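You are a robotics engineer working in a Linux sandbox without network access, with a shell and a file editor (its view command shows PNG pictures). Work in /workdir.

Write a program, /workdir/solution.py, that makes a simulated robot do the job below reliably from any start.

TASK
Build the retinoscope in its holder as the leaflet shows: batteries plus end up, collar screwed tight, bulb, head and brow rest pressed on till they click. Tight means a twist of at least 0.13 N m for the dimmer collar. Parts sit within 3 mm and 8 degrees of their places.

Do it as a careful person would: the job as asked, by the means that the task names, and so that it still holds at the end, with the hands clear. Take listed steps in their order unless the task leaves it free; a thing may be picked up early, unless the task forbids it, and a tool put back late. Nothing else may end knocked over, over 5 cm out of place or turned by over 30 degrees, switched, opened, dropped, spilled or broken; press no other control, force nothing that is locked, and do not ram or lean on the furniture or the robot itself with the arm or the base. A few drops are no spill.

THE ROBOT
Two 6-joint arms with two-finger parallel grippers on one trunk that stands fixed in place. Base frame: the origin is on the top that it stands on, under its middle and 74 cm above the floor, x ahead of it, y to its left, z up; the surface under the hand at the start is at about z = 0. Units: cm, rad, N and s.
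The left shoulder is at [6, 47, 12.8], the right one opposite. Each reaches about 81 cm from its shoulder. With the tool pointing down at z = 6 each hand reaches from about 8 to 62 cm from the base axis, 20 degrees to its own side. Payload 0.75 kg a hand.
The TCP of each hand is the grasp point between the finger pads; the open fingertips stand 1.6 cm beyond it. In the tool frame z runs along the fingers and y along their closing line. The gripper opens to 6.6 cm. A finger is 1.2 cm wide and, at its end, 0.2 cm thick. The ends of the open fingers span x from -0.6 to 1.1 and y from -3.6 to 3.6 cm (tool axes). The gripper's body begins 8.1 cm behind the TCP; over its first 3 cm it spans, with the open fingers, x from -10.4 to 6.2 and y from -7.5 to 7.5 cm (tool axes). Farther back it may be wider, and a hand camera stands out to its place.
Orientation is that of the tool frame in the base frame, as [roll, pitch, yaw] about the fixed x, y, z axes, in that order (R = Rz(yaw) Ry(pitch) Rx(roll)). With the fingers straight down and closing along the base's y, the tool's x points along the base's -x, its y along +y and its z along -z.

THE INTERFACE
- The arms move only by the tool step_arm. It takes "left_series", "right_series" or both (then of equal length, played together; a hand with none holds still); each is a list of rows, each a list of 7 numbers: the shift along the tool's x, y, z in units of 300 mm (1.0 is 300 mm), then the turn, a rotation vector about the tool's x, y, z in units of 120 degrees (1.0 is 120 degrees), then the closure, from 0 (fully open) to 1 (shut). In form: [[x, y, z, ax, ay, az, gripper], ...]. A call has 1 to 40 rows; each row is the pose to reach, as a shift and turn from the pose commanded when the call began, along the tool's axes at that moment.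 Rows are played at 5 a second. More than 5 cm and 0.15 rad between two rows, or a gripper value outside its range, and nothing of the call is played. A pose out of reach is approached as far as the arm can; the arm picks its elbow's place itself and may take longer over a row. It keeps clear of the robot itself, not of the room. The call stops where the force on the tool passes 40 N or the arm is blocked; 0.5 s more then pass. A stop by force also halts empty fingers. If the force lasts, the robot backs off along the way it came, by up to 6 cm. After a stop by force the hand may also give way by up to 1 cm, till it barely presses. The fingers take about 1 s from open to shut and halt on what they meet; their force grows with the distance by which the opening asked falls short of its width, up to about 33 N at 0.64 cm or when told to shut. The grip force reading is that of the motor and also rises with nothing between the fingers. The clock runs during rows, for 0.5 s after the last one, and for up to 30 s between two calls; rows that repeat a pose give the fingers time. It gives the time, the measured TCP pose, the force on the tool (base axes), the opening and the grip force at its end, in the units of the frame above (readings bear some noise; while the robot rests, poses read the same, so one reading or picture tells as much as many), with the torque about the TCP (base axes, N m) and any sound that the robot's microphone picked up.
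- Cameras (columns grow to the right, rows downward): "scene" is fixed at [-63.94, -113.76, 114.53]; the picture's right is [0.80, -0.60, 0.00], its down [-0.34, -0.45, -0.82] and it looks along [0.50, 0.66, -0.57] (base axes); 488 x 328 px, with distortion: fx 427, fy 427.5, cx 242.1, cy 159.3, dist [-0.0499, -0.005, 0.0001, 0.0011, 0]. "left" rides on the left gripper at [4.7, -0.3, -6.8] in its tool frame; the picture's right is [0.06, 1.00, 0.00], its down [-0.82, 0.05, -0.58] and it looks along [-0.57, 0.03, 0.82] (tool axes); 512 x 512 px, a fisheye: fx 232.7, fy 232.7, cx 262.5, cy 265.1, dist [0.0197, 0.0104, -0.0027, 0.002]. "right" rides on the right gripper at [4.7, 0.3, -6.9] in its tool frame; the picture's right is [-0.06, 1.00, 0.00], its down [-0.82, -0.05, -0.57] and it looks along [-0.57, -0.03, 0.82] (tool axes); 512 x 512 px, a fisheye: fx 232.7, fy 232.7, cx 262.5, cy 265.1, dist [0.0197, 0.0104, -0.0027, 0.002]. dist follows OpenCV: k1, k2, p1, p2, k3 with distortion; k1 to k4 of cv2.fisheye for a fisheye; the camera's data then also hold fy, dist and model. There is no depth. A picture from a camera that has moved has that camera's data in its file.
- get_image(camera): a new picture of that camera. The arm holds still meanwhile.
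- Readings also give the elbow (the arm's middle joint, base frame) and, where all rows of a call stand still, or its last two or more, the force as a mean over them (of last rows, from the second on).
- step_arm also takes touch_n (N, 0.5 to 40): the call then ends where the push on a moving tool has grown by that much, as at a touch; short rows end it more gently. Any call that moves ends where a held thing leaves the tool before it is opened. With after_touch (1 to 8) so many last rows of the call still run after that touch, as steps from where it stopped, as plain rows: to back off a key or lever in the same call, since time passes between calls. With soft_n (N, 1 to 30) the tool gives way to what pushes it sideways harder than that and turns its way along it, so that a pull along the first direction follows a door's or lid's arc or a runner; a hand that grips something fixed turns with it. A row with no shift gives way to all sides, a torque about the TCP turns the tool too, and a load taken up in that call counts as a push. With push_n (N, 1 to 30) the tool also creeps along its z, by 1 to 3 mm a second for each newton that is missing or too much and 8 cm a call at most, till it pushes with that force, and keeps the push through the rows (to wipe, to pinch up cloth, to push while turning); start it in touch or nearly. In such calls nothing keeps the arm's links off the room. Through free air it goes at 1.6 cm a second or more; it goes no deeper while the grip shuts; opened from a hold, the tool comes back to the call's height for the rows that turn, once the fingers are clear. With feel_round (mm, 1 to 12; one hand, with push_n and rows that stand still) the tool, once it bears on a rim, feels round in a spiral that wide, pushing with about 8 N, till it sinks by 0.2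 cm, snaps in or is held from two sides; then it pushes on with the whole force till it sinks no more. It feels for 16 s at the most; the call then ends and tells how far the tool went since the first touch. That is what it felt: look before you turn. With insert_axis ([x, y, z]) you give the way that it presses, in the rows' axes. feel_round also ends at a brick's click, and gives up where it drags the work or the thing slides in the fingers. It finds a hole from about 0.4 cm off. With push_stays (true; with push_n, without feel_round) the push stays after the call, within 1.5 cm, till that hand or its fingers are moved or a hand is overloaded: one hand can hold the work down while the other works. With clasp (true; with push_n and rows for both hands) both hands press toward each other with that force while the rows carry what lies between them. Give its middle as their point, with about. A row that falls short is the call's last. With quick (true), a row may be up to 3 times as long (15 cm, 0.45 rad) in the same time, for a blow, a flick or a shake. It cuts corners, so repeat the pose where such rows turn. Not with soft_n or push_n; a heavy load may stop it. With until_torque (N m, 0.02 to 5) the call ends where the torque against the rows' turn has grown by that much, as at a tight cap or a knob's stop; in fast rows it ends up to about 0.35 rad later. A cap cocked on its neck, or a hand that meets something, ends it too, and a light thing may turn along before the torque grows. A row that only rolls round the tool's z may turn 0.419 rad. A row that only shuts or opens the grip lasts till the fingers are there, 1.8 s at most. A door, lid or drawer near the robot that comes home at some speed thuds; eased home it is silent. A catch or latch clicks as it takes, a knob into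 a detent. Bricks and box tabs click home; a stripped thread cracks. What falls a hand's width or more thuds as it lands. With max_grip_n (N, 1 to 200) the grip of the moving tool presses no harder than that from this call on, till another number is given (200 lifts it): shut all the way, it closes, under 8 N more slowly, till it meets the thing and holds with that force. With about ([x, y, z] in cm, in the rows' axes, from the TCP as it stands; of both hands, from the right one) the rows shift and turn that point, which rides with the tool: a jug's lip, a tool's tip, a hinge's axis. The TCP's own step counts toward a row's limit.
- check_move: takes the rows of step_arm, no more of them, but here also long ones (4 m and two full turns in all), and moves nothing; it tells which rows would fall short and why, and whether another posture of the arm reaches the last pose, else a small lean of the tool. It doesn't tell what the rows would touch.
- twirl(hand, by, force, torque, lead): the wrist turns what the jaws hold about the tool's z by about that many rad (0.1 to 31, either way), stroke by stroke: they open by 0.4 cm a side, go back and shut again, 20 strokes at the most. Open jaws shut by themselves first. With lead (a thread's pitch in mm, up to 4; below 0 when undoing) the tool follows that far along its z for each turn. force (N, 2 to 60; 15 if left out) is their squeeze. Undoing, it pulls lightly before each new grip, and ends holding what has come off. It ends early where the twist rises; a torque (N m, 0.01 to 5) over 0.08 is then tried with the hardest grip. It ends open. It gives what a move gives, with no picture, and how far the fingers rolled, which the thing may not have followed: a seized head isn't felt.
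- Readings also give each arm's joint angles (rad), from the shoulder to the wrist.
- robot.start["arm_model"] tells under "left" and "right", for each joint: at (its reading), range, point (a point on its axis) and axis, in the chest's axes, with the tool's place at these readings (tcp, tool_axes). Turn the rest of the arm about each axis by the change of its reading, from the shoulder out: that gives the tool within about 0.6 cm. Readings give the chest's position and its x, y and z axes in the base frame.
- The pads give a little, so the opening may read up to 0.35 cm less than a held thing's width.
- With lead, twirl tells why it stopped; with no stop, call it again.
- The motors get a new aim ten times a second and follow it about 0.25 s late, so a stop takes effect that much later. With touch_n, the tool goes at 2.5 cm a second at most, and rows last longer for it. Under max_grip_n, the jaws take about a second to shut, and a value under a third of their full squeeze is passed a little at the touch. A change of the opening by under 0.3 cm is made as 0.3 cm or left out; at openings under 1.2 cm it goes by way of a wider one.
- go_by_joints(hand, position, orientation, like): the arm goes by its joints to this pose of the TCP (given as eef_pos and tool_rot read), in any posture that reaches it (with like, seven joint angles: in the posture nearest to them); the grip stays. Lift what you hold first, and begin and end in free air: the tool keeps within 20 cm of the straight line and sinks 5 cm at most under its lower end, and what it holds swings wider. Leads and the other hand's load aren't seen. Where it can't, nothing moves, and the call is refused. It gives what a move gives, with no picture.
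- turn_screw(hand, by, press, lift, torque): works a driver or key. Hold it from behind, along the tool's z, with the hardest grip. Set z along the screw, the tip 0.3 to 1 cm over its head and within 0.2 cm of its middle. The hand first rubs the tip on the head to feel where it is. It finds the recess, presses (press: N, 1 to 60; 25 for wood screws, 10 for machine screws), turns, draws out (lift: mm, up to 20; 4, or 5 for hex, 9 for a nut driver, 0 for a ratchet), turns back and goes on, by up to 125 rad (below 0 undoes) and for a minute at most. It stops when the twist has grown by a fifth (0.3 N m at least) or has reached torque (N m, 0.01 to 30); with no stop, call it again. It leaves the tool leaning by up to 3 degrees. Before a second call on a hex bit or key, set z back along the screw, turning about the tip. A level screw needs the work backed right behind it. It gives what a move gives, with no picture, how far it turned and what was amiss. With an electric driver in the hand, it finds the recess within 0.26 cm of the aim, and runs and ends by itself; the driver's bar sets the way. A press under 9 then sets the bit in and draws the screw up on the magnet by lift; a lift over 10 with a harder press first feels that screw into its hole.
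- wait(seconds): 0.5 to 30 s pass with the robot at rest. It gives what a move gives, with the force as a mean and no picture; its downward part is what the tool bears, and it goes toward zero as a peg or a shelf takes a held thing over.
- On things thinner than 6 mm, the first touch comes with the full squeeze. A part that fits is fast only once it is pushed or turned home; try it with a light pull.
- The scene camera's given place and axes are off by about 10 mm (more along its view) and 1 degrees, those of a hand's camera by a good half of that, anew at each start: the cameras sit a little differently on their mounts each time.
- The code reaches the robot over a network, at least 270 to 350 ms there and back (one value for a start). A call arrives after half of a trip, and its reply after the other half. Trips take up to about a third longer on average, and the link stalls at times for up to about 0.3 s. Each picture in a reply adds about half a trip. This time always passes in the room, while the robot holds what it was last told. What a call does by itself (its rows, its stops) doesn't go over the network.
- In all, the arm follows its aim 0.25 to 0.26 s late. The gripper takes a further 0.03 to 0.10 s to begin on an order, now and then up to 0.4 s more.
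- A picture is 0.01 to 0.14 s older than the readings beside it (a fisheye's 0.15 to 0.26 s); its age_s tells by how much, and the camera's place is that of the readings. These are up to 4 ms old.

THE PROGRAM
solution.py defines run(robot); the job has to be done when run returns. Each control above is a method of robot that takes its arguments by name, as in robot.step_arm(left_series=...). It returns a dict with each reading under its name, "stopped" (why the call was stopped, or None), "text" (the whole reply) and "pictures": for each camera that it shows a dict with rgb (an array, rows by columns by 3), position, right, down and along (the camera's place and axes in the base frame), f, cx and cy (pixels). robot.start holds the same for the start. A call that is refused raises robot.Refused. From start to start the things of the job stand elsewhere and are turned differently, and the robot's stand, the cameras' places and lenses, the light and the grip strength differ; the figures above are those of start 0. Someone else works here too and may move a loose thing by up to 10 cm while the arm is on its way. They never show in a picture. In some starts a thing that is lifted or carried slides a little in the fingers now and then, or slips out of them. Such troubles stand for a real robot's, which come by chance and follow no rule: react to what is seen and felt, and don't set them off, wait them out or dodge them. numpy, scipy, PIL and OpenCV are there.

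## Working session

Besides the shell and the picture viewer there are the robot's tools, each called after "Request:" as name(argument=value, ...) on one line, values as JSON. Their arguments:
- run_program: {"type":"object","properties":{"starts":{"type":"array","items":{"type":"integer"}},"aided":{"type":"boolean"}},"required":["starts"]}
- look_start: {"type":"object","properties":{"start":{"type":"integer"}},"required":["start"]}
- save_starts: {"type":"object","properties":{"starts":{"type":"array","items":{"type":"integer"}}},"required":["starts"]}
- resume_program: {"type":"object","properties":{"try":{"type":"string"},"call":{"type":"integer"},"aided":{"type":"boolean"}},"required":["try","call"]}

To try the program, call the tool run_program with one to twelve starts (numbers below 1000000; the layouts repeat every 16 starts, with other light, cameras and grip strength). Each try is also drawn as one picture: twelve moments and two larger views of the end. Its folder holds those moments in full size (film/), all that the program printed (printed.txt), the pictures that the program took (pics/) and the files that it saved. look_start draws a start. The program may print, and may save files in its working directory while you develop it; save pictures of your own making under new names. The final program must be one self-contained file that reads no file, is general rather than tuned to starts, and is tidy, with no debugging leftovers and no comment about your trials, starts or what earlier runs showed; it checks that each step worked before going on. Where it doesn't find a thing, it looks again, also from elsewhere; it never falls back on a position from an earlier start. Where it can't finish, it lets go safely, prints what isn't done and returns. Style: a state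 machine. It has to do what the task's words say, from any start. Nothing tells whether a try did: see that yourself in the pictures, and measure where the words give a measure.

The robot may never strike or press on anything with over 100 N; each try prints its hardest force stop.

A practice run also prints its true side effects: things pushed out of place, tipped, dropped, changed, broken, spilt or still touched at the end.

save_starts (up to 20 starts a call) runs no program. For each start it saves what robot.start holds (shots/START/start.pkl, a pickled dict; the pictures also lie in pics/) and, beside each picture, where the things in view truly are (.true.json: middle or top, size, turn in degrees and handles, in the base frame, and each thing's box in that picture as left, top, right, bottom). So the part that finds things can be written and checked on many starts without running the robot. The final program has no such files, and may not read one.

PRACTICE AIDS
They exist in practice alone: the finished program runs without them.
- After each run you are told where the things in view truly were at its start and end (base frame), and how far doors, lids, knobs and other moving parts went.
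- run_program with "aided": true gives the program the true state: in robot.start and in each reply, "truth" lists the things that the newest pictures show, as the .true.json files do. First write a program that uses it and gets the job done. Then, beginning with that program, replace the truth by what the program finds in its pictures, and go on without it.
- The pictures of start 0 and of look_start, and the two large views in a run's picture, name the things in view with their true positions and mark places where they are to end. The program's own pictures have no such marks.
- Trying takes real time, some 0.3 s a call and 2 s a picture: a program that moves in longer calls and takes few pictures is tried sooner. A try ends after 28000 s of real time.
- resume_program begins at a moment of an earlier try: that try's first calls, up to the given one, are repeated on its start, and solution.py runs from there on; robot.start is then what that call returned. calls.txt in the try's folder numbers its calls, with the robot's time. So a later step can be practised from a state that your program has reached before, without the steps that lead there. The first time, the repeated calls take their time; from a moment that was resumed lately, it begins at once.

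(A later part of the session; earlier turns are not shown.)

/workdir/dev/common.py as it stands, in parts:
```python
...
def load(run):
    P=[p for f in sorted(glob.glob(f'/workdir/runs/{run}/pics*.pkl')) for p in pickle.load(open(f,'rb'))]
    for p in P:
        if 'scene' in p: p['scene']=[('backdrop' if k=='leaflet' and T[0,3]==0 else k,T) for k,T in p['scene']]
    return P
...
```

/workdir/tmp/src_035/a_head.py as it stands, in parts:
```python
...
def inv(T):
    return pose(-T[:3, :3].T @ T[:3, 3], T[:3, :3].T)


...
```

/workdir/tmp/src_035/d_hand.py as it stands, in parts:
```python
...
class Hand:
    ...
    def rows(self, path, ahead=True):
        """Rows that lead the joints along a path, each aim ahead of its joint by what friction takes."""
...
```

View /workdir/runs/035_start1011/film.png

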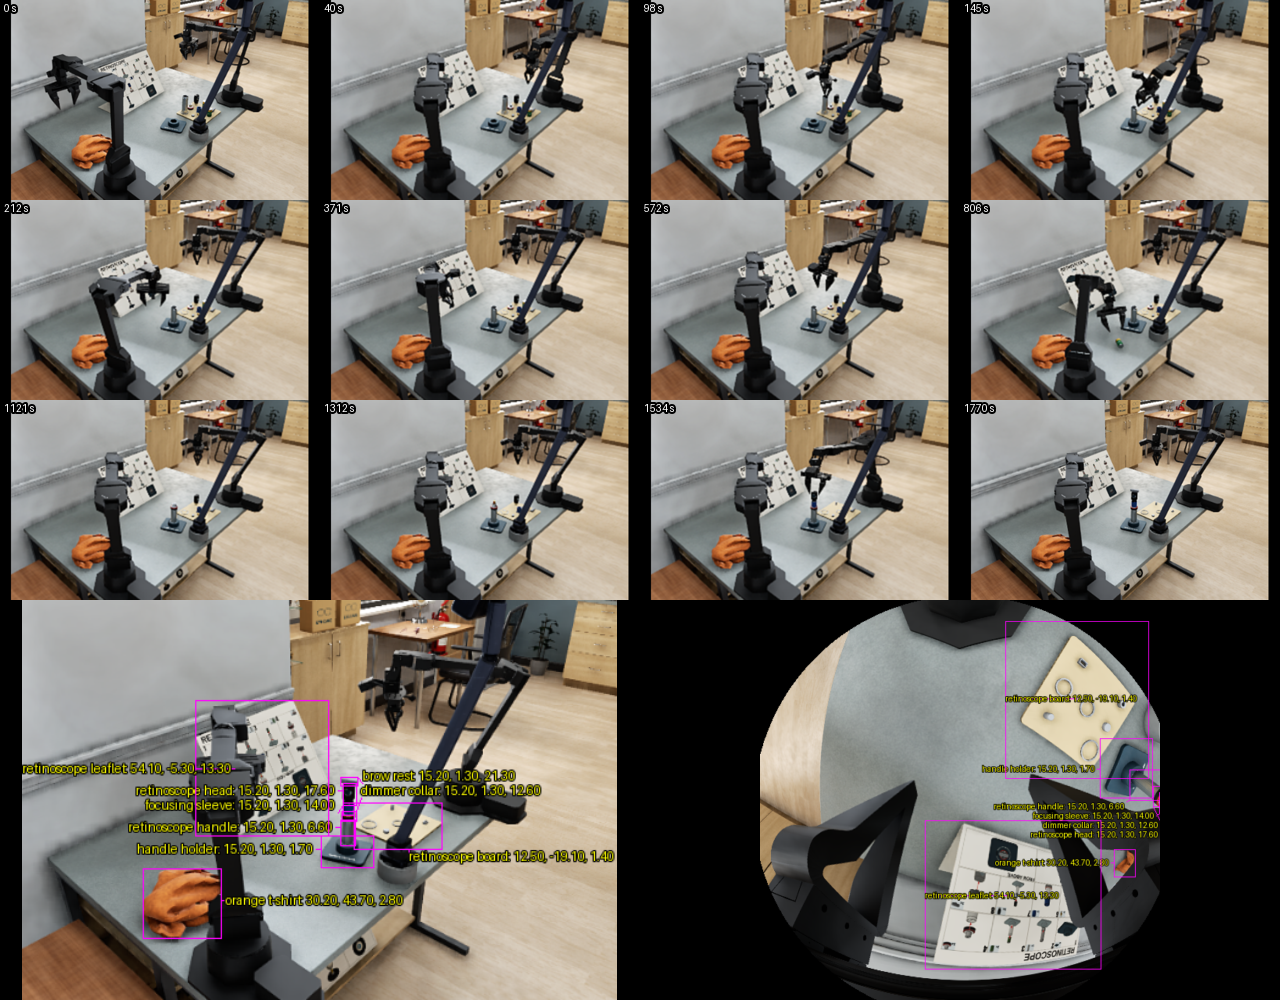

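```bash
cd /workdir; ls runs/035_start1011 ; ls runs/035_start1011/pics | head -8; ls runs/035_start1011/pics | wc -l; head -c 700 runs/035_start1011/pics/$(ls runs/035_start1011/pics | grep json | sed -n 20p); echo; sed -n 1,12p runs/035_start1011/calls.txt; grep -v -E "step_arm$|get_image$" runs/035_start1011/calls.txt | head -30
```

```text
calls.txt
film
film.png
pics
printed.txt
solution.py
000_left.json
000_left.png
000_right.json
000_right.png
000_scene.json
000_scene.png
004_left.json
004_left.png
260
{"position": [3.51, 0.61, 20.39], "right": [0.0061, 0.9998, 0.022], "down": [0.5482, -0.0217, 0.836], "along": [0.8364, 0.007, -0.5482], "f": 232.7, "cx": 262.5, "cy": 265.1, "fy": 232.7, "dist": [0.0197, 0.0104, -0.0027, 0.002], "model": "fisheye", "age_s": 0.196}
1 2.4 s step_arm
2 7.1 s step_arm
3 7.4 s get_image
4 11.5 s step_arm
5 11.9 s get_image
6 14.7 s step_arm
7 15.1 s get_image
8 17.0 s step_arm
9 17.4 s get_image
10 20.4 s step_arm
11 23.5 s step_arm
12 26.9 s step_arm
```

```bash
cd /workdir; export OMP_NUM_THREADS=1; cat > dev/sheet.py <<'E'
"""sheet.py RUN "start:x,y ...": for each try, the last picture over the holder before each insertion (battery, battery, collar, bulb, sleeve)"""
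import sys,glob,json,re,numpy as np,cv2
run=sys.argv[1]; rows=[]; S=int(sys.argv[3]) if len(sys.argv)>3 else 125; N=int(sys.argv[4]) if len(sys.argv)>4 else 12
for item in sys.argv[2].split():
    st,xy=item.split(':'); h=np.array(eval(xy)); ims=[]; last=-9; prev=None
    F=sorted(f for f in glob.glob(f'runs/{run}_start{st}/pics/*.json') if 'scene' not in f and '/000_' not in f)
    for k,f in enumerate(F):
        j=json.load(open(f)); R=np.array([j['right'],j['down'],j['along']]).T; s=1 if 'left' in f else -1
        C=np.array([[0.06*s,1,0],[-0.82,0.05*s,-0.58],[-0.57,0.03*s,0.82]]).T; Rt=R@np.linalg.inv(C)
        tip=np.array(j['position'])+Rt@(np.array([0.33,0,1.0])-[4.7,-0.3*s,-6.8])
        if np.linalg.norm(tip[:2]-h)<2.6 and 13.0<tip[2]<21.5:
            if k-last>2 or True and k-last>1:
                im=cv2.imread(f[:-4]+'png'); c=cv2.resize(im[125:335,155:365][::-1,::-1],(S,S),interpolation=cv2.INTER_AREA)
                cv2.putText(c,f'{st}.{f.split("/")[-1][:3]}',(2,11),0,0.38,(0,0,255),1,cv2.LINE_AA); ims.append(c)
            last=k
    ims=(ims+[np.zeros((S,S,3),np.uint8)]*N)[:N]; rows.append(np.hstack(ims))
cv2.imwrite('tmp/m.png',np.vstack(rows))
E
python dev/sheet.py 035 "1008:18.4,5.3 1009:16.7,8.8 1010:20.8,8.4 1011:15.2,1.3 1012:17.7,6.6 1013:19,6.8 1014:21.4,11.2 1015:21.5,7.9 1016:21.6,6.7 1017:20.1,12.7 1018:20.8,4 1019:21.7,9.3" 130 10
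```

```text
(no output)
```

View /workdir/tmp/m.png

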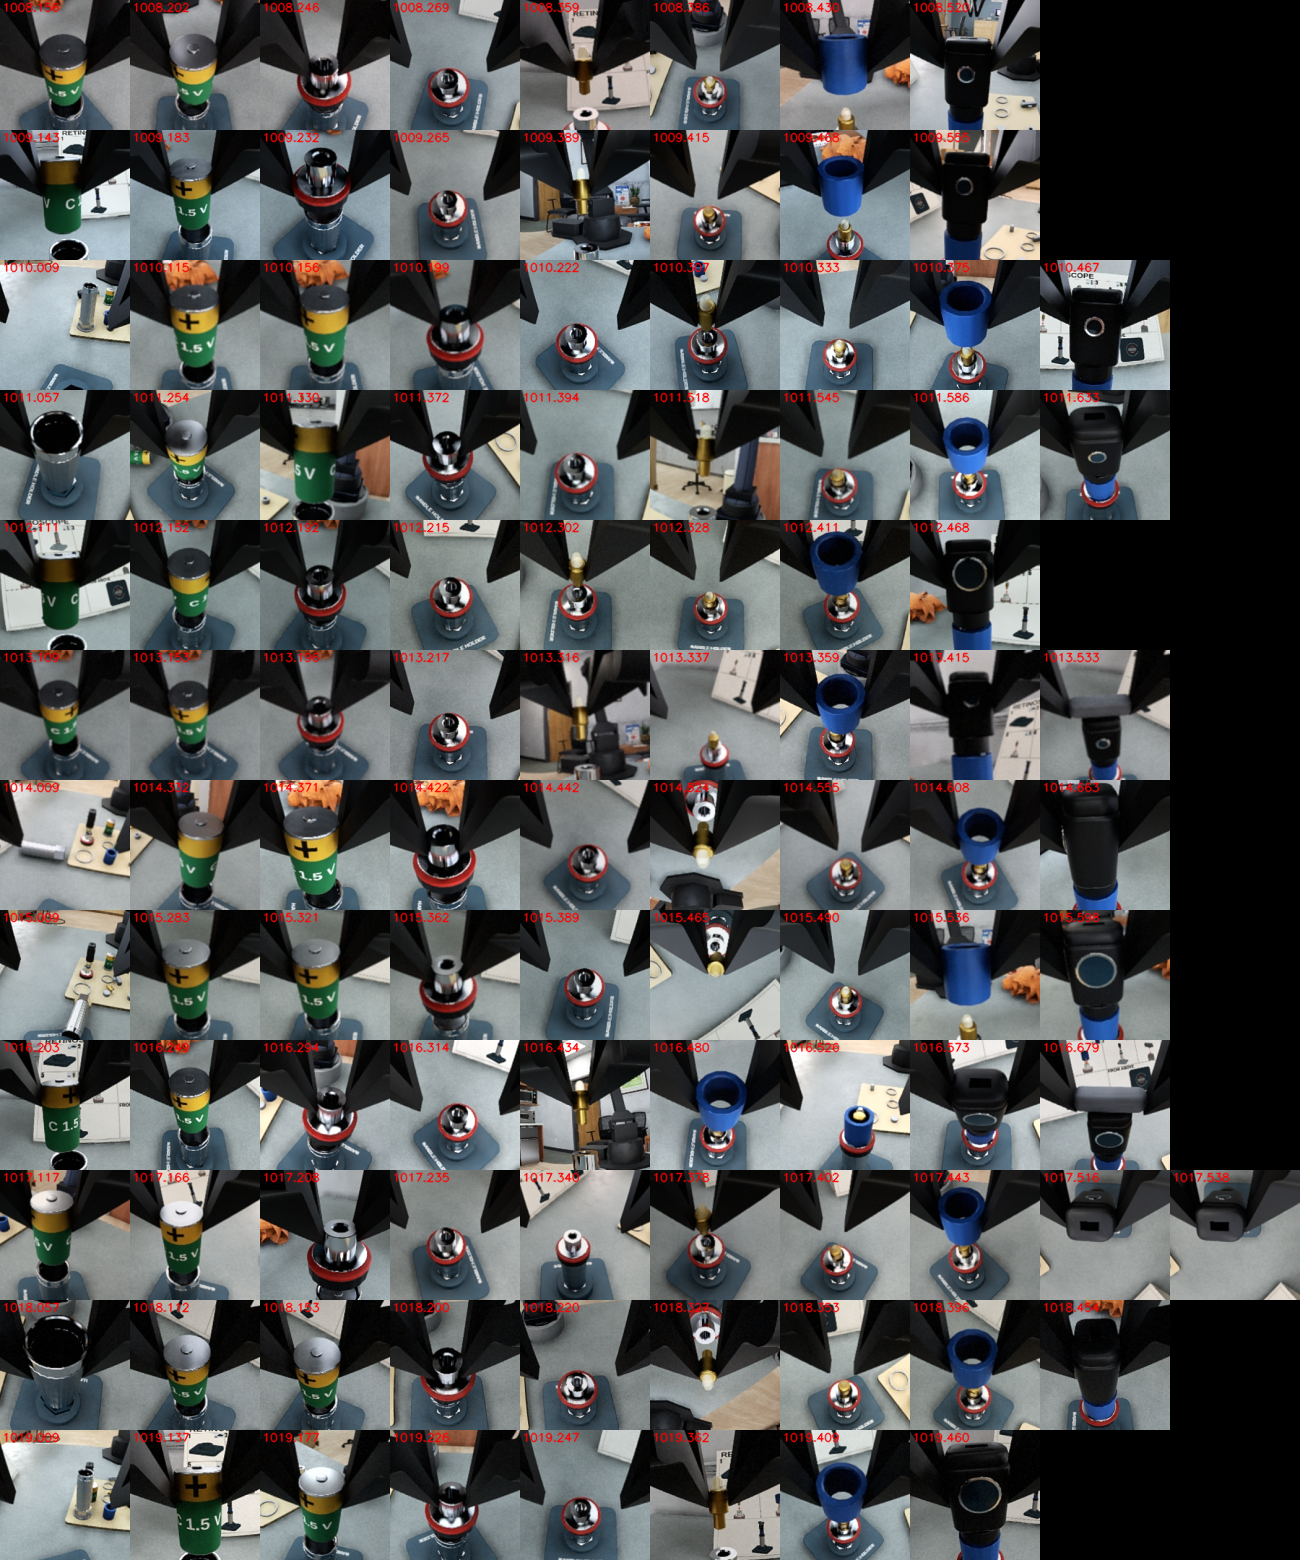

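```bash
cd /workdir; cp solution.py tmp/solution_035.py
cat src/*.py exp/lab4.py > solution.py; python -m py_compile solution.py && echo ok
```

```text
ok
```

Request:
run_program(starts=[1011,1013,1014,1015], aided=true)

```text
start 1011: the program ran to its end; ended at 1408 s after 570 calls; force stops 0; side effects: none; picture: runs/036_start1011/film.png
truly, at the start (base frame, cm): handle holder middle [15.2, 1.3, 1.7], turned -160.0 degrees; retinoscope handle middle [18.5, -13.0, 6.2], turned -90.0 degrees; battery middle [5.6, -19.3, 3.3], turned 145.0 degrees; battery middle [12.6, -25.1, 3.3], turned -50.0 degrees; focusing sleeve middle [12.5, -19.1, 2.3], turned 90.0 degrees; dimmer collar middle [18.5, -19.0, 2.3], turned -90.0 degrees; retinoscope head middle [18.6, -25.0, 4.2], turned -90.0 degrees; brow rest middle [6.6, -24.6, 1.8], turned -90.0 degrees; orange t-shirt middle [30.2, 43.7, 2.8], its own corners (two of the hem, then the upper outer ends) [[23.9, 45.5, 0.2], [26.8, 36.8, 0.2], [29.8, 34.1, 0.1], [25.8, 51.9, 0.1]], the middle of its top edge [40.2, 41.6, 0.2], 20% lying open; retinoscope board middle [12.5, -19.1, 1.4], turned -90.0 degrees; retinoscope leaflet middle [54.1, -5.3, 13.3], turned -86.0 degrees
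truly, at the end (base frame, cm): handle holder middle [15.2, 1.3, 1.7], turned -160.0 degrees; retinoscope handle middle [15.2, 1.3, 6.6], turned -103.0 degrees; focusing sleeve middle [15.2, 1.3, 14.0], turned 119.0 degrees; dimmer collar middle [15.2, 1.3, 12.6], turned -41.0 degrees; retinoscope head middle [15.2, 1.3, 17.6], turned -159.0 degrees; brow rest middle [15.2, 1.3, 21.3], turned -159.0 degrees; orange t-shirt middle [30.2, 43.7, 2.8], its own corners (two of the hem, then the upper outer ends) [[23.9, 45.5, 0.2], [26.8, 36.8, 0.2], [29.8, 34.1, 0.1], [25.8, 51.9, 0.1]], the middle of its top edge [40.2, 41.6, 0.2], 20% lying open; retinoscope board middle [12.4, -19.2, 1.4], turned -89.0 degrees; retinoscope leaflet middle [54.1, -5.3, 13.3], turned -86.0 degrees

start 1013: the program ran to its end; ended at 1087 s after 445 calls; force stops 0; side effects: none; picture: runs/036_start1013/film.png
truly, at the start (base frame, cm): handle holder middle [19.0, 6.8, 1.7], turned 119.0 degrees; retinoscope handle middle [20.2, -8.7, 6.2], turned -90.0 degrees; battery middle [14.2, -14.7, 3.3], turned -90.0 degrees; battery middle [7.5, -13.9, 3.3], turned 73.0 degrees; focusing sleeve middle [14.2, -8.7, 2.3], turned -90.0 degrees; dimmer collar middle [20.2, -14.7, 2.3], turned -90.0 degrees; retinoscope bulb middle [9.4, -9.8, 1.4], turned 105.0 degrees; retinoscope head middle [3.8, -21.9, 1.8], turned -48.0 degrees; brow rest middle [14.5, -21.3, 1.7], turned 13.0 degrees; orange t-shirt middle [30.2, 48.7, 2.8], its own corners (two of the hem, then the upper outer ends) [[23.9, 50.5, 0.2], [26.8, 41.8, 0.2], [29.8, 39.1, 0.1], [25.8, 56.9, 0.1]], the middle of its top edge [40.2, 46.6, 0.2], 20% lying open; retinoscope board middle [14.2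, -14.7, 1.4], turned -90.0 degrees; retinoscope leaflet middle [52.2, -3.5, 13.3], turned -108.0 degrees
truly, at the end (base frame, cm): handle holder middle [19.0, 6.8, 1.7], turned 119.0 degrees; retinoscope handle middle [19.1, 6.8, 6.6], turned -61.0 degrees; focusing sleeve middle [19.1, 6.7, 14.0], turned 33.0 degrees; dimmer collar middle [19.1, 6.8, 12.6], turned -112.0 degrees; retinoscope head middle [19.1, 6.8, 17.6], turned 120.0 degrees; brow rest middle [19.1, 6.8, 21.3], turned 120.0 degrees; orange t-shirt middle [30.2, 48.7, 2.8], its own corners (two of the hem, then the upper outer ends) [[23.9, 50.5, 0.2], [26.8, 41.8, 0.2], [29.8, 39.1, 0.1], [25.8, 56.9, 0.1]], the middle of its top edge [40.2, 46.6, 0.2], 20% lying open; retinoscope board middle [14.2, -14.7, 1.4], turned -90.0 degrees; retinoscope leaflet middle [52.2, -3.5, 13.3], turned -108.0 degrees

start 1014: the program ran to its end; ended at 1342 s after 552 calls; force stops 0; side effects: none; picture: runs/036_start1014/film.png
truly, at the start (base frame, cm): handle holder middle [21.4, 11.2, 1.7], turned -103.0 degrees; retinoscope handle middle [30.1, -6.8, 1.6], turned 84.0 degrees; battery middle [11.3, -14.2, 3.3], turned -177.0 degrees; battery middle [14.2, -20.7, 3.3], turned -50.0 degrees; focusing sleeve middle [14.2, -8.7, 2.3], turned -90.0 degrees; dimmer collar middle [20.2, -14.7, 2.3], turned -90.0 degrees; retinoscope bulb middle [5.3, -11.9, 1.4], turned 48.0 degrees; retinoscope head middle [20.2, -20.7, 4.2], turned -90.0 degrees; brow rest middle [8.2, -20.2, 1.8], turned -90.0 degrees; retinoscope leaflet middle [52.3, 6.7, 13.3], turned -105.0 degrees; retinoscope board middle [14.2, -14.7, 1.4], turned -90.0 degrees
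truly, at the end (base frame, cm): handle holder middle [21.4, 11.2, 1.7], turned -103.0 degrees; retinoscope handle middle [21.4, 11.2, 6.6], turned -106.0 degrees; focusing sleeve middle [21.4, 11.2, 14.0], turned 170.0 degrees; dimmer collar middle [21.4, 11.2, 12.6], turned -18.0 degrees; retinoscope head middle [21.4, 11.2, 17.6], turned -104.0 degrees; brow rest middle [21.4, 11.2, 21.3], turned -104.0 degrees; orange t-shirt middle [30.2, 48.7, 2.8], its own corners (two of the hem, then the upper outer ends) [[23.9, 50.5, 0.2], [26.8, 41.8, 0.2], [29.8, 39.1, 0.1], [25.8, 56.9, 0.1]], the middle of its top edge [40.2, 46.6, 0.2], 20% lying open; retinoscope board middle [14.1, -14.5, 1.4], turned -90.0 degrees; retinoscope leaflet middle [52.3, 6.7, 13.3], turned -105.0 degrees

start 1015: the program ran to its end; ended at 1384 s after 555 calls; force stops 0; side effects: none; picture: runs/036_start1015/film.png
truly, at the start (base frame, cm): handle holder middle [21.5, 7.9, 1.7], turned 23.0 degrees; retinoscope handle middle [20.6, -0.3, 2.5], turned -177.0 degrees; battery middle [7.1, -15.8, 3.3], turned 16.0 degrees; battery middle [15.2, -21.5, 3.3], turned -51.0 degrees; focusing sleeve middle [2.9, -21.2, 1.3], turned -83.0 degrees; dimmer collar middle [21.3, -15.6, 2.3], turned -91.0 degrees; retinoscope bulb middle [14.5, -11.2, 1.4], turned 44.0 degrees; retinoscope head middle [21.2, -21.6, 4.2], turned -91.0 degrees; brow rest middle [12.8, -15.5, 1.5], turned -73.0 degrees; orange t-shirt middle [30.2, 48.7, 2.8], its own corners (two of the hem, then the upper outer ends) [[23.9, 50.5, 0.2], [26.7, 41.8, 0.2], [29.8, 39.1, 0.1], [25.8, 56.9, 0.1]], the middle of its top edge [40.1, 46.6, 0.2], 20% lying open; retinoscope board middle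 [15.3, -15.5, 1.4], turned -91.0 degrees
truly, at the end (base frame, cm): handle holder middle [21.5, 7.9, 1.7], turned 23.0 degrees; retinoscope handle middle [21.5, 7.9, 6.6], turned -97.0 degrees; focusing sleeve middle [21.4, 7.9, 14.0], turned -128.0 degrees; dimmer collar middle [21.5, 7.9, 12.6], turned 129.0 degrees; retinoscope head middle [21.5, 7.9, 17.6], turned 25.0 degrees; brow rest middle [21.5, 7.9, 21.3], turned 23.0 degrees; orange t-shirt middle [30.2, 48.7, 2.8], its own corners (two of the hem, then the upper outer ends) [[23.9, 50.5, 0.2], [26.7, 41.8, 0.2], [29.8, 39.1, 0.1], [25.8, 56.9, 0.1]], the middle of its top edge [40.1, 46.6, 0.2], 20% lying open; retinoscope board middle [15.3, -15.5, 1.4], turned -91.0 degrees; retinoscope leaflet middle [53.4, -5.5, 13.3], turned -74.0 degrees
```

```bash
cd /workdir; ls; wc -l src/*.py solution.py tmp/solution_035.py; cat src/*.py | diff - tmp/solution_035.py && echo same; ls runs | tail -20
```

```text
__pycache__
dev
exp
pics
runs
shots
solution.py
src
start0
tmp
    94 src/a_head.py
   224 src/b_shapes.py
   275 src/c_sight.py
   434 src/ca_find.py
   218 src/d_hand.py
   227 src/e_plan.py
   333 src/f_cell.py
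   523 src/g_job.py
  2444 solution.py
  2328 tmp/solution_035.py
  7100 total
same
032_start76
033_start67
033_start77
034_start67
035_start1008
035_start1009
035_start1010
035_start1011
035_start1012
035_start1013
035_start1014
035_start1015
035_start1016
035_start1017
035_start1018
035_start1019
036_start1011
036_start1013
036_start1014
036_start1015
```

```bash
cd /workdir; cp solution.py tmp/solution_logging.py; cp tmp/solution_035.py solution.py; cat dev/tr.sh; cat src/a_head.py src/d_hand.py
```

```text
#!/bin/bash
# tr.sh RUN: state traces
for d in runs/$1_start*; do echo -n "${d#runs/}: "; grep -E "^==|SETBACK|CRASH|REFUSED|END|done|built|heard|wiggle" $d/printed.txt | sed -E 's/^== ([a-z_]{3})[a-z_]* ([a-z]{2}).*/\1.\2/; s/!! SETBACK [a-z ]*:(.*)/[!\1]/; s/.*heard: *([a-z]*).*/<\1>/; s/ *wiggle.*/~/' | tr '\n' ' ' | sed -E 's/loc\.(..) pic\... car\... ins\... /\U\1 /g; s/loc\.(..) pic\... car\... set\... /\U\1\E-stage /g; s/che\.../chk/g; s/~ ~/~~/g; s/~ ~/~~/g' | cut -c1-${2:-900}; echo; done
"""Builds a retinoscope in its holder.

The parts are found by fitting models of them to the pictures of the hands' cameras. The board and the holder serve as
landmarks by which each picture also corrects the errors of the arm's readings. Job, at the end, is the state machine:
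search, locate, pick, carry, insert, check, and then screw or press, for one part after the other.
Lengths are in cm; poses are 4 x 4 matrices in the base frame unless told otherwise.
"""
import itertools

import cv2
import numpy as np
from scipy.spatial import ConvexHull
from scipy.spatial.transform import Rotation

EX, EY, EZ = np.eye(3)


# ---------------------------------------------------------------- geometry

def unit(v):
    v = np.asarray(v, float)
    return v / (np.linalg.norm(v, axis=-1, keepdims=True) + 1e-12)


def cross(a, b):
    return a[..., [1, 2, 0]] * b[..., [2, 0, 1]] - a[..., [2, 0, 1]] * b[..., [1, 2, 0]]


def turn(vector):
    return cv2.Rodrigues(np.array(vector, float))[0]


def turn_vector(R):
    return Rotation.from_matrix(R).as_rotvec()


def about(axis, degrees):
    return turn(unit(axis) * np.radians(degrees))


def angle(a, b):
    return np.degrees(np.arccos(np.clip(unit(a) @ unit(b), -1, 1)))


def heading_of(v):
    return np.degrees(np.arctan2(v[1], v[0]))


def wrap(degrees, period=360):
    return (degrees + period / 2) % period - period / 2


def swing(a, b):
    """The shortest rotation that takes direction a to direction b."""
    return about(cross(a, b) + 1e-9 * EX, angle(a, b))


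def pose(p=(0, 0, 0), R=np.eye(3)):
    T = np.eye(4)
    T[:3, :3], T[:3, 3] = R, p
    return T


def inv(T):
    return pose(-T[:3, :3].T @ T[:3, 3], T[:3, :3].T)


def carry(T, points):
    return np.asarray(points) @ T[:3, :3].T + T[:3, 3]


def shifted(T, d):
    return pose(T[:3, 3] + d, T[:3, :3])


def turned(T, R, point):
    """T turned by R about a point."""
    return pose(point + R @ (T[:3, 3] - point), R @ T[:3, :3])


def gap(A, B):
    """Distance (cm) and angle (degrees) between two poses."""
    return (np.linalg.norm(A[:3, 3] - B[:3, 3]),
            np.degrees(np.linalg.norm(turn_vector(A[:3, :3].T @ B[:3, :3]))))


def blend(A, B, s):
    w = turn_vector(A[:3, :3].T @ B[:3, :3])
    return pose(A[:3, 3] + s * (B[:3, 3] - A[:3, 3]), A[:3, :3] @ turn(s * w))


def tool_axes(heading, lean=0.0):
    """Fingers down, the camera looking toward heading, the fingers leaning that way."""
    return about(EZ, heading) @ about(EY, 180 - lean)


# ---------------------------------------------------------------- arms

UPPER, FORE, HAND, OPEN = np.array([6.0, 0, 30]), 30.0, 19.97, 6.6
CROOK = np.arctan2(UPPER[0], UPPER[2])
GIVE = np.array([13, 6.3, 5.3, 27, 11, 0]) * 1e-3       # rad that a joint trails for each N m
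DRAG = np.array([[0.07, 0.9, 0.85, 0.06, 0.17, 0],      # N m of friction, turning forward and back
                 [0.07, 1.8, 1.1, 0.06, 0.17, 0]])
BEARING = 15                                            # N upward that friction alone does not come to
FLAWS = np.r_[[0.03] * 6, 0.3, 0.25, 0.15, [0.005] * 3, [0.1] * 3, [0.004] * 3, 0.002, 0.005, 0.015, 0.015]


def dearth(value, least, ample):
    """A cost that is 0 where value is ample, 1 where it is the least allowed, and endless below that."""
    return np.where(value < least, np.inf, np.maximum((ample - value) / (ample - least), 0) ** 2)


def nudged(T, motion):
    return pose(T[:3, 3] + motion[:3], turn(motion[3:]) @ T[:3, :3])


class Hand:
    """One arm: its kinematics, the learnt errors of its readings, and what it holds."""

    def __init__(self, robot, name):
        self.robot, self.name = robot, name
        model = robot.start['arm_model'][name]
        joints = [0, 1, 3, 4, 5, 6]
        self.shoulder = np.array(model['point'][1]) + robot.start['chest position']
        self.signs = np.ones(6) if name == 'right' else np.array([-1, 1, 1, -1, 1, -1.0])
        self.limits = np.array(model['range'])[joints]
        self.flaws, self.doubt = np.zeros(len(FLAWS)), np.diag(FLAWS ** 2)
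        self.closure, self.load, self.hold, self.clicks = 0.0, None, None, 0
        self.shunned = []       # poses at which something went wrong
        self.note(robot.start)
        self.nominal = inv(self.reading) @ View(robot.start['pictures'][name]).read
        self.mount, self.hues = self.nominal, 0

    def note(self, reply):
        """Take in the readings of a reply."""
        def value(key):
            return np.array(reply[f'{self.name}_{key}'], float)
        self.reading = pose(value('eef_pos'), Rotation.from_euler('xyz', value('tool_rot')).as_matrix())
        self.q = value('joint angles')[[0, 1, 3, 4, 5, 6]] * self.signs
        self.width, self.torque = float(value('gripper_width')), value('ft_torque')
        self.force = value('mean force' if f'{self.name}_mean force' in reply else 'contact_force')
        self.update()

    def update(self):
        self.T = self.true(self.reading, self.q)
        if self.load:
            self.load.T = self.T @ self.hold

    def chain(self, q):
        """The joints' axes, a point on each, and the tool's pose."""
        A = turn(EZ * q[0])
        B, C = A @ turn(EY * q[1]), A @ turn(EY * (q[1] + q[2]))
        D = C @ turn(EZ * q[3])
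        E = D @ turn(EY * q[4])
        elbow = self.shoulder + B @ UPPER
        wrist = elbow + FORE * C[:, 2]
        return (np.array([EZ, A[:, 1], A[:, 1], C[:, 2], D[:, 1], E[:, 2]]),
                np.array([self.shoulder, self.shoulder, elbow, wrist, wrist, wrist]),
                pose(wrist + HAND * E[:, 2], E @ turn(EZ * q[5])))

    def jacobian(self, q):
        axes, points, T = self.chain(q)
        return np.c_[cross(axes, T[:3, 3] - points), axes].T

    def solve(self, T):
        """The joint angles for poses as read, with the wrist bent forward; out of reach the elbow is straight."""
        w = T[..., :3, 3] - HAND * T[..., :3, 2] - self.shoulder
        upper, span = np.linalg.norm(UPPER), np.linalg.norm(w, axis=-1)
        bend = np.arccos(np.clip((span ** 2 - upper ** 2 - FORE ** 2) / (2 * upper * FORE), -1, 1))
        rise = np.arccos(w[..., 2] / span) - np.arctan2(FORE * np.sin(bend), upper + FORE * np.cos(bend))
        waist = np.arctan2(w[..., 1], w[..., 0])
        x, y, z = np.moveaxis(T[..., :3, :3], -2, 0)
        c, s = np.cos(waist)[..., None], np.sin(waist)[..., None]
        x, y = c * x + s * y, c * y - s * x
        c, s = np.cos(rise + bend)[..., None], np.sin(rise + bend)[..., None]
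        x, z = c * x - s * z, c * z + s * x
        return np.stack([waist, rise - CROOK, bend + CROOK, np.arctan2(y[..., 2], x[..., 2]),
                         np.arccos(np.clip(z[..., 2], -1, 1)), np.arctan2(z[..., 1], -z[..., 0])], -1)

    def strain(self, T):
        """How awkward poses are: near the end of the reach, a straight wrist, a joint's stop or an earlier mishap."""
        q = self.solve(T) - self.flaws[:6]
        room = np.minimum(q - self.limits[:, 0], self.limits[:, 1] - q).min(-1)
        unlike = [(((T - other) * [2, 2, 2, 0.2]) ** 2).sum((-1, -2)) for other in self.shunned]
        return dearth(q[..., 2] - CROOK, 0.3, 0.65) + dearth(q[..., 4], 0.3, 0.65) + dearth(room, 0.12, 0.4) \
            + dearth(-abs(q[..., 3]), -2.3, -1.5) + 3 * np.exp(-np.array(unlike) / 2).sum(0)

    def flaw_basis(self, q):
        """How each kind of error in the arm shifts and turns the tool."""
        axes, points, T = self.chain(q)
        p, R, none = T[:3, 3], T[:3, :3], np.zeros((3, 3))
        J = np.c_[cross(axes, p - points), axes].T
        centres = np.array([(points[1] + points[2]) / 2, (points[2] + points[3]) / 2, points[3] + R @ [-1, 0, 6]])
        sag = [0.08 * cross(-EZ, axes[j]) @ (centres[min(j, 3) - 1:] - points[j]).sum(0) for j in (1, 2, 3, 4)]
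        return np.block([[J[:3], R, none, np.eye(3), cross(np.eye(3), p - self.shoulder).T, J[:3, 1:5] * sag],
                         [J[3:], none, R, none, np.eye(3), J[3:, 1:5] * sag]])

    def true(self, reading, q):
        return nudged(reading, self.flaw_basis(q) @ self.flaws)

    def joints(self, T):
        """The joint angles that truly bring the tool to T."""
        q = self.solve(T)
        for _ in range(3):
            q = self.solve(nudged(T, -self.flaw_basis(q) @ self.flaws))
        return q

    def lag(self):
        """How far each joint's aim is ahead of it, from the motors' torques."""
        axes, points, _ = self.chain(self.q)
        torques = np.r_[cross(axes[:3], points[3] - points[:3]) @ self.force / 100, axes[3:] @ self.torque]
        return -GIVE * torques

    def rows(self, path, ahead=True):
        """Rows that lead the joints along a path, each aim ahead of its joint by what friction takes."""
        start = self.solve(self.reading)
        lag, trail, rows = self.lag(), start.copy(), []
        aim = nudged(self.reading, self.jacobian(start) @ lag)
        for q in path:
            if ahead:
                lag = np.where(q > trail + 0.0015, np.maximum(lag, GIVE * DRAG[0]), lag)
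                lag = np.where(q < trail - 0.0015, np.minimum(lag, -GIVE * DRAG[1]), lag)
                trail = np.clip(trail, q - 0.0015, q + 0.0015)
            D = inv(aim) @ nudged(self.chain(q)[2], self.jacobian(q) @ lag)
            rows.append(np.r_[D[:3, 3] / 30, turn_vector(D[:3, :3]) / np.radians(120), self.closure].tolist())
        return rows

    def call(self, rows, **options):
        reply = self.robot.step_arm(**{self.name + '_series': rows}, **options)
        self.note(reply)
        heard = str(reply.get('heard'))
        self.clicks += heard.count('snap') + heard.count('click') - heard.count('pop')
        return reply

    def follow(self, path, rest=2, ahead=True, **options):
        """Go along a path of joint angles, and rest for some rows."""
        path = list(path) + [path[-1]] * rest
        while True:
            reply, path = self.call(self.rows(path[:40], ahead), **options), path[40:]
            if reply['stopped'] or not path:
                return reply

    def line(self, T, step=2.0):
        """The joint angles along a straight move."""
        length, twist = gap(self.T, T)
        count = int(max(length / step, twist / (2.5 * step))) + 1
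        return [self.joints(blend(self.T, T, (k + 1) / count)) for k in range(count)]

    def sweep(self, q0, q1, step=2.8):
        """The joint angles along a move by the joints, easing in and out."""
        poses = [self.chain(q0 + (q1 - q0) * s)[2] for s in np.linspace(0, 1, 9)]
        rate = max(max(d / step, a / (2.2 * step)) for d, a in map(gap, poses, poses[1:])) * 8
        count = int(max(rate, abs(q1 - q0).max() / 0.15)) + 1
        shares = np.cumsum([0.5] + [1] * (count - 1) + [0.5]) / count
        return [q0 + (q1 - q0) * s for s in shares]

    def move(self, T, step=2.0, **options):
        return self.follow(self.line(T, step), **options)

    def glide(self, T, step=0.25, **options):
        """Go on the way the hand was going, so that friction stays as it is and the move comes out exact."""
        return self.move(T, step, ahead=False, **options)

    def approach(self, T, back, point, within=0.07):
        """Come to T against the direction back, with that point of the tool on the line; tells whether the way was free."""
        for start in (1.9, 1.5, 1.5, 1.5):
            self.move(shifted(T, (start + 0.7) * back), 0.9, rest=0)
            for share in (start, 0.9, 0.4, 0):
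                if self.glide(shifted(T, share * back), 0.3, rest=1)['stopped'] or self.force[2] > BEARING:
                    return False
            if np.linalg.norm(cross(carry(self.T, point) - carry(T, point), back)) < within:
                break
            within += 0.015
        return True

    def bear(self, T, point, force, rows=3):
        """Aim for T, and so much farther as makes that point of the tool push down harder by force."""
        J, q = self.jacobian(self.q), self.solve(self.reading)
        torques = J.T @ np.r_[-EZ, cross(self.T[:3, :3] @ point, -EZ)] * force / 100
        change = GIVE * torques + self.joints(T) - self.joints(self.T)
        return self.follow([q + change * (k + 1) / rows for k in range(rows)], ahead=False)

    def relax(self, share=1.0):
        """Bring the aim that share of the way back to where the tool is, so that it presses less or not at all."""
        q, lag = self.solve(self.reading), self.lag()
        self.follow([q - lag * share * k / 4 for k in range(1, 5)], ahead=False)

    def wiggle(self, T, point, degrees):
        """Bearing down lightly, slide that point of the tool to where T has it, twisting to and fro about it."""
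        T = shifted(T, (carry(self.T, point) - carry(T, point)) * EZ)
        path = [turned(blend(self.T, T, min(k / 4, 1)), about(EZ, degrees * np.sin(k * np.pi / 4)), carry(T, point))
                for k in range(1, 13)]
        self.follow([self.joints(P) for P in path], rest=1, ahead=False, push_n=2, insert_axis=(-self.T[2, :3]).tolist())

    def roll(self, by, step, **options):
        shares = np.minimum(np.arange(1, abs(by) / step + 3) * step / abs(by), 1)
        return self.call([[0] * 5 + [by * share / np.radians(120), self.closure] for share in shares], **options)

    def grip(self, width, force=200, rest=1):
        if width < OPEN or self.width < OPEN - 0.2:
            self.closure = float(np.clip(1 - width / OPEN, 0, 1))
            self.call([[0] * 6 + [self.closure]] * (1 + rest), max_grip_n=force)

    def picture(self):
        return self.robot.get_image(camera=self.name)['pictures'][self.name]

    def view(self, picture):
        view = View(picture, self.hues)
        self.hues = view.hues
        view.T, view.blockers = self.T @ self.mount, fingers_at(self.T, self.width)
        view.hand, view.tool, view.width, view.basis = self, self.T, self.width, self.flaw_basis(self.q)
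        return view
```

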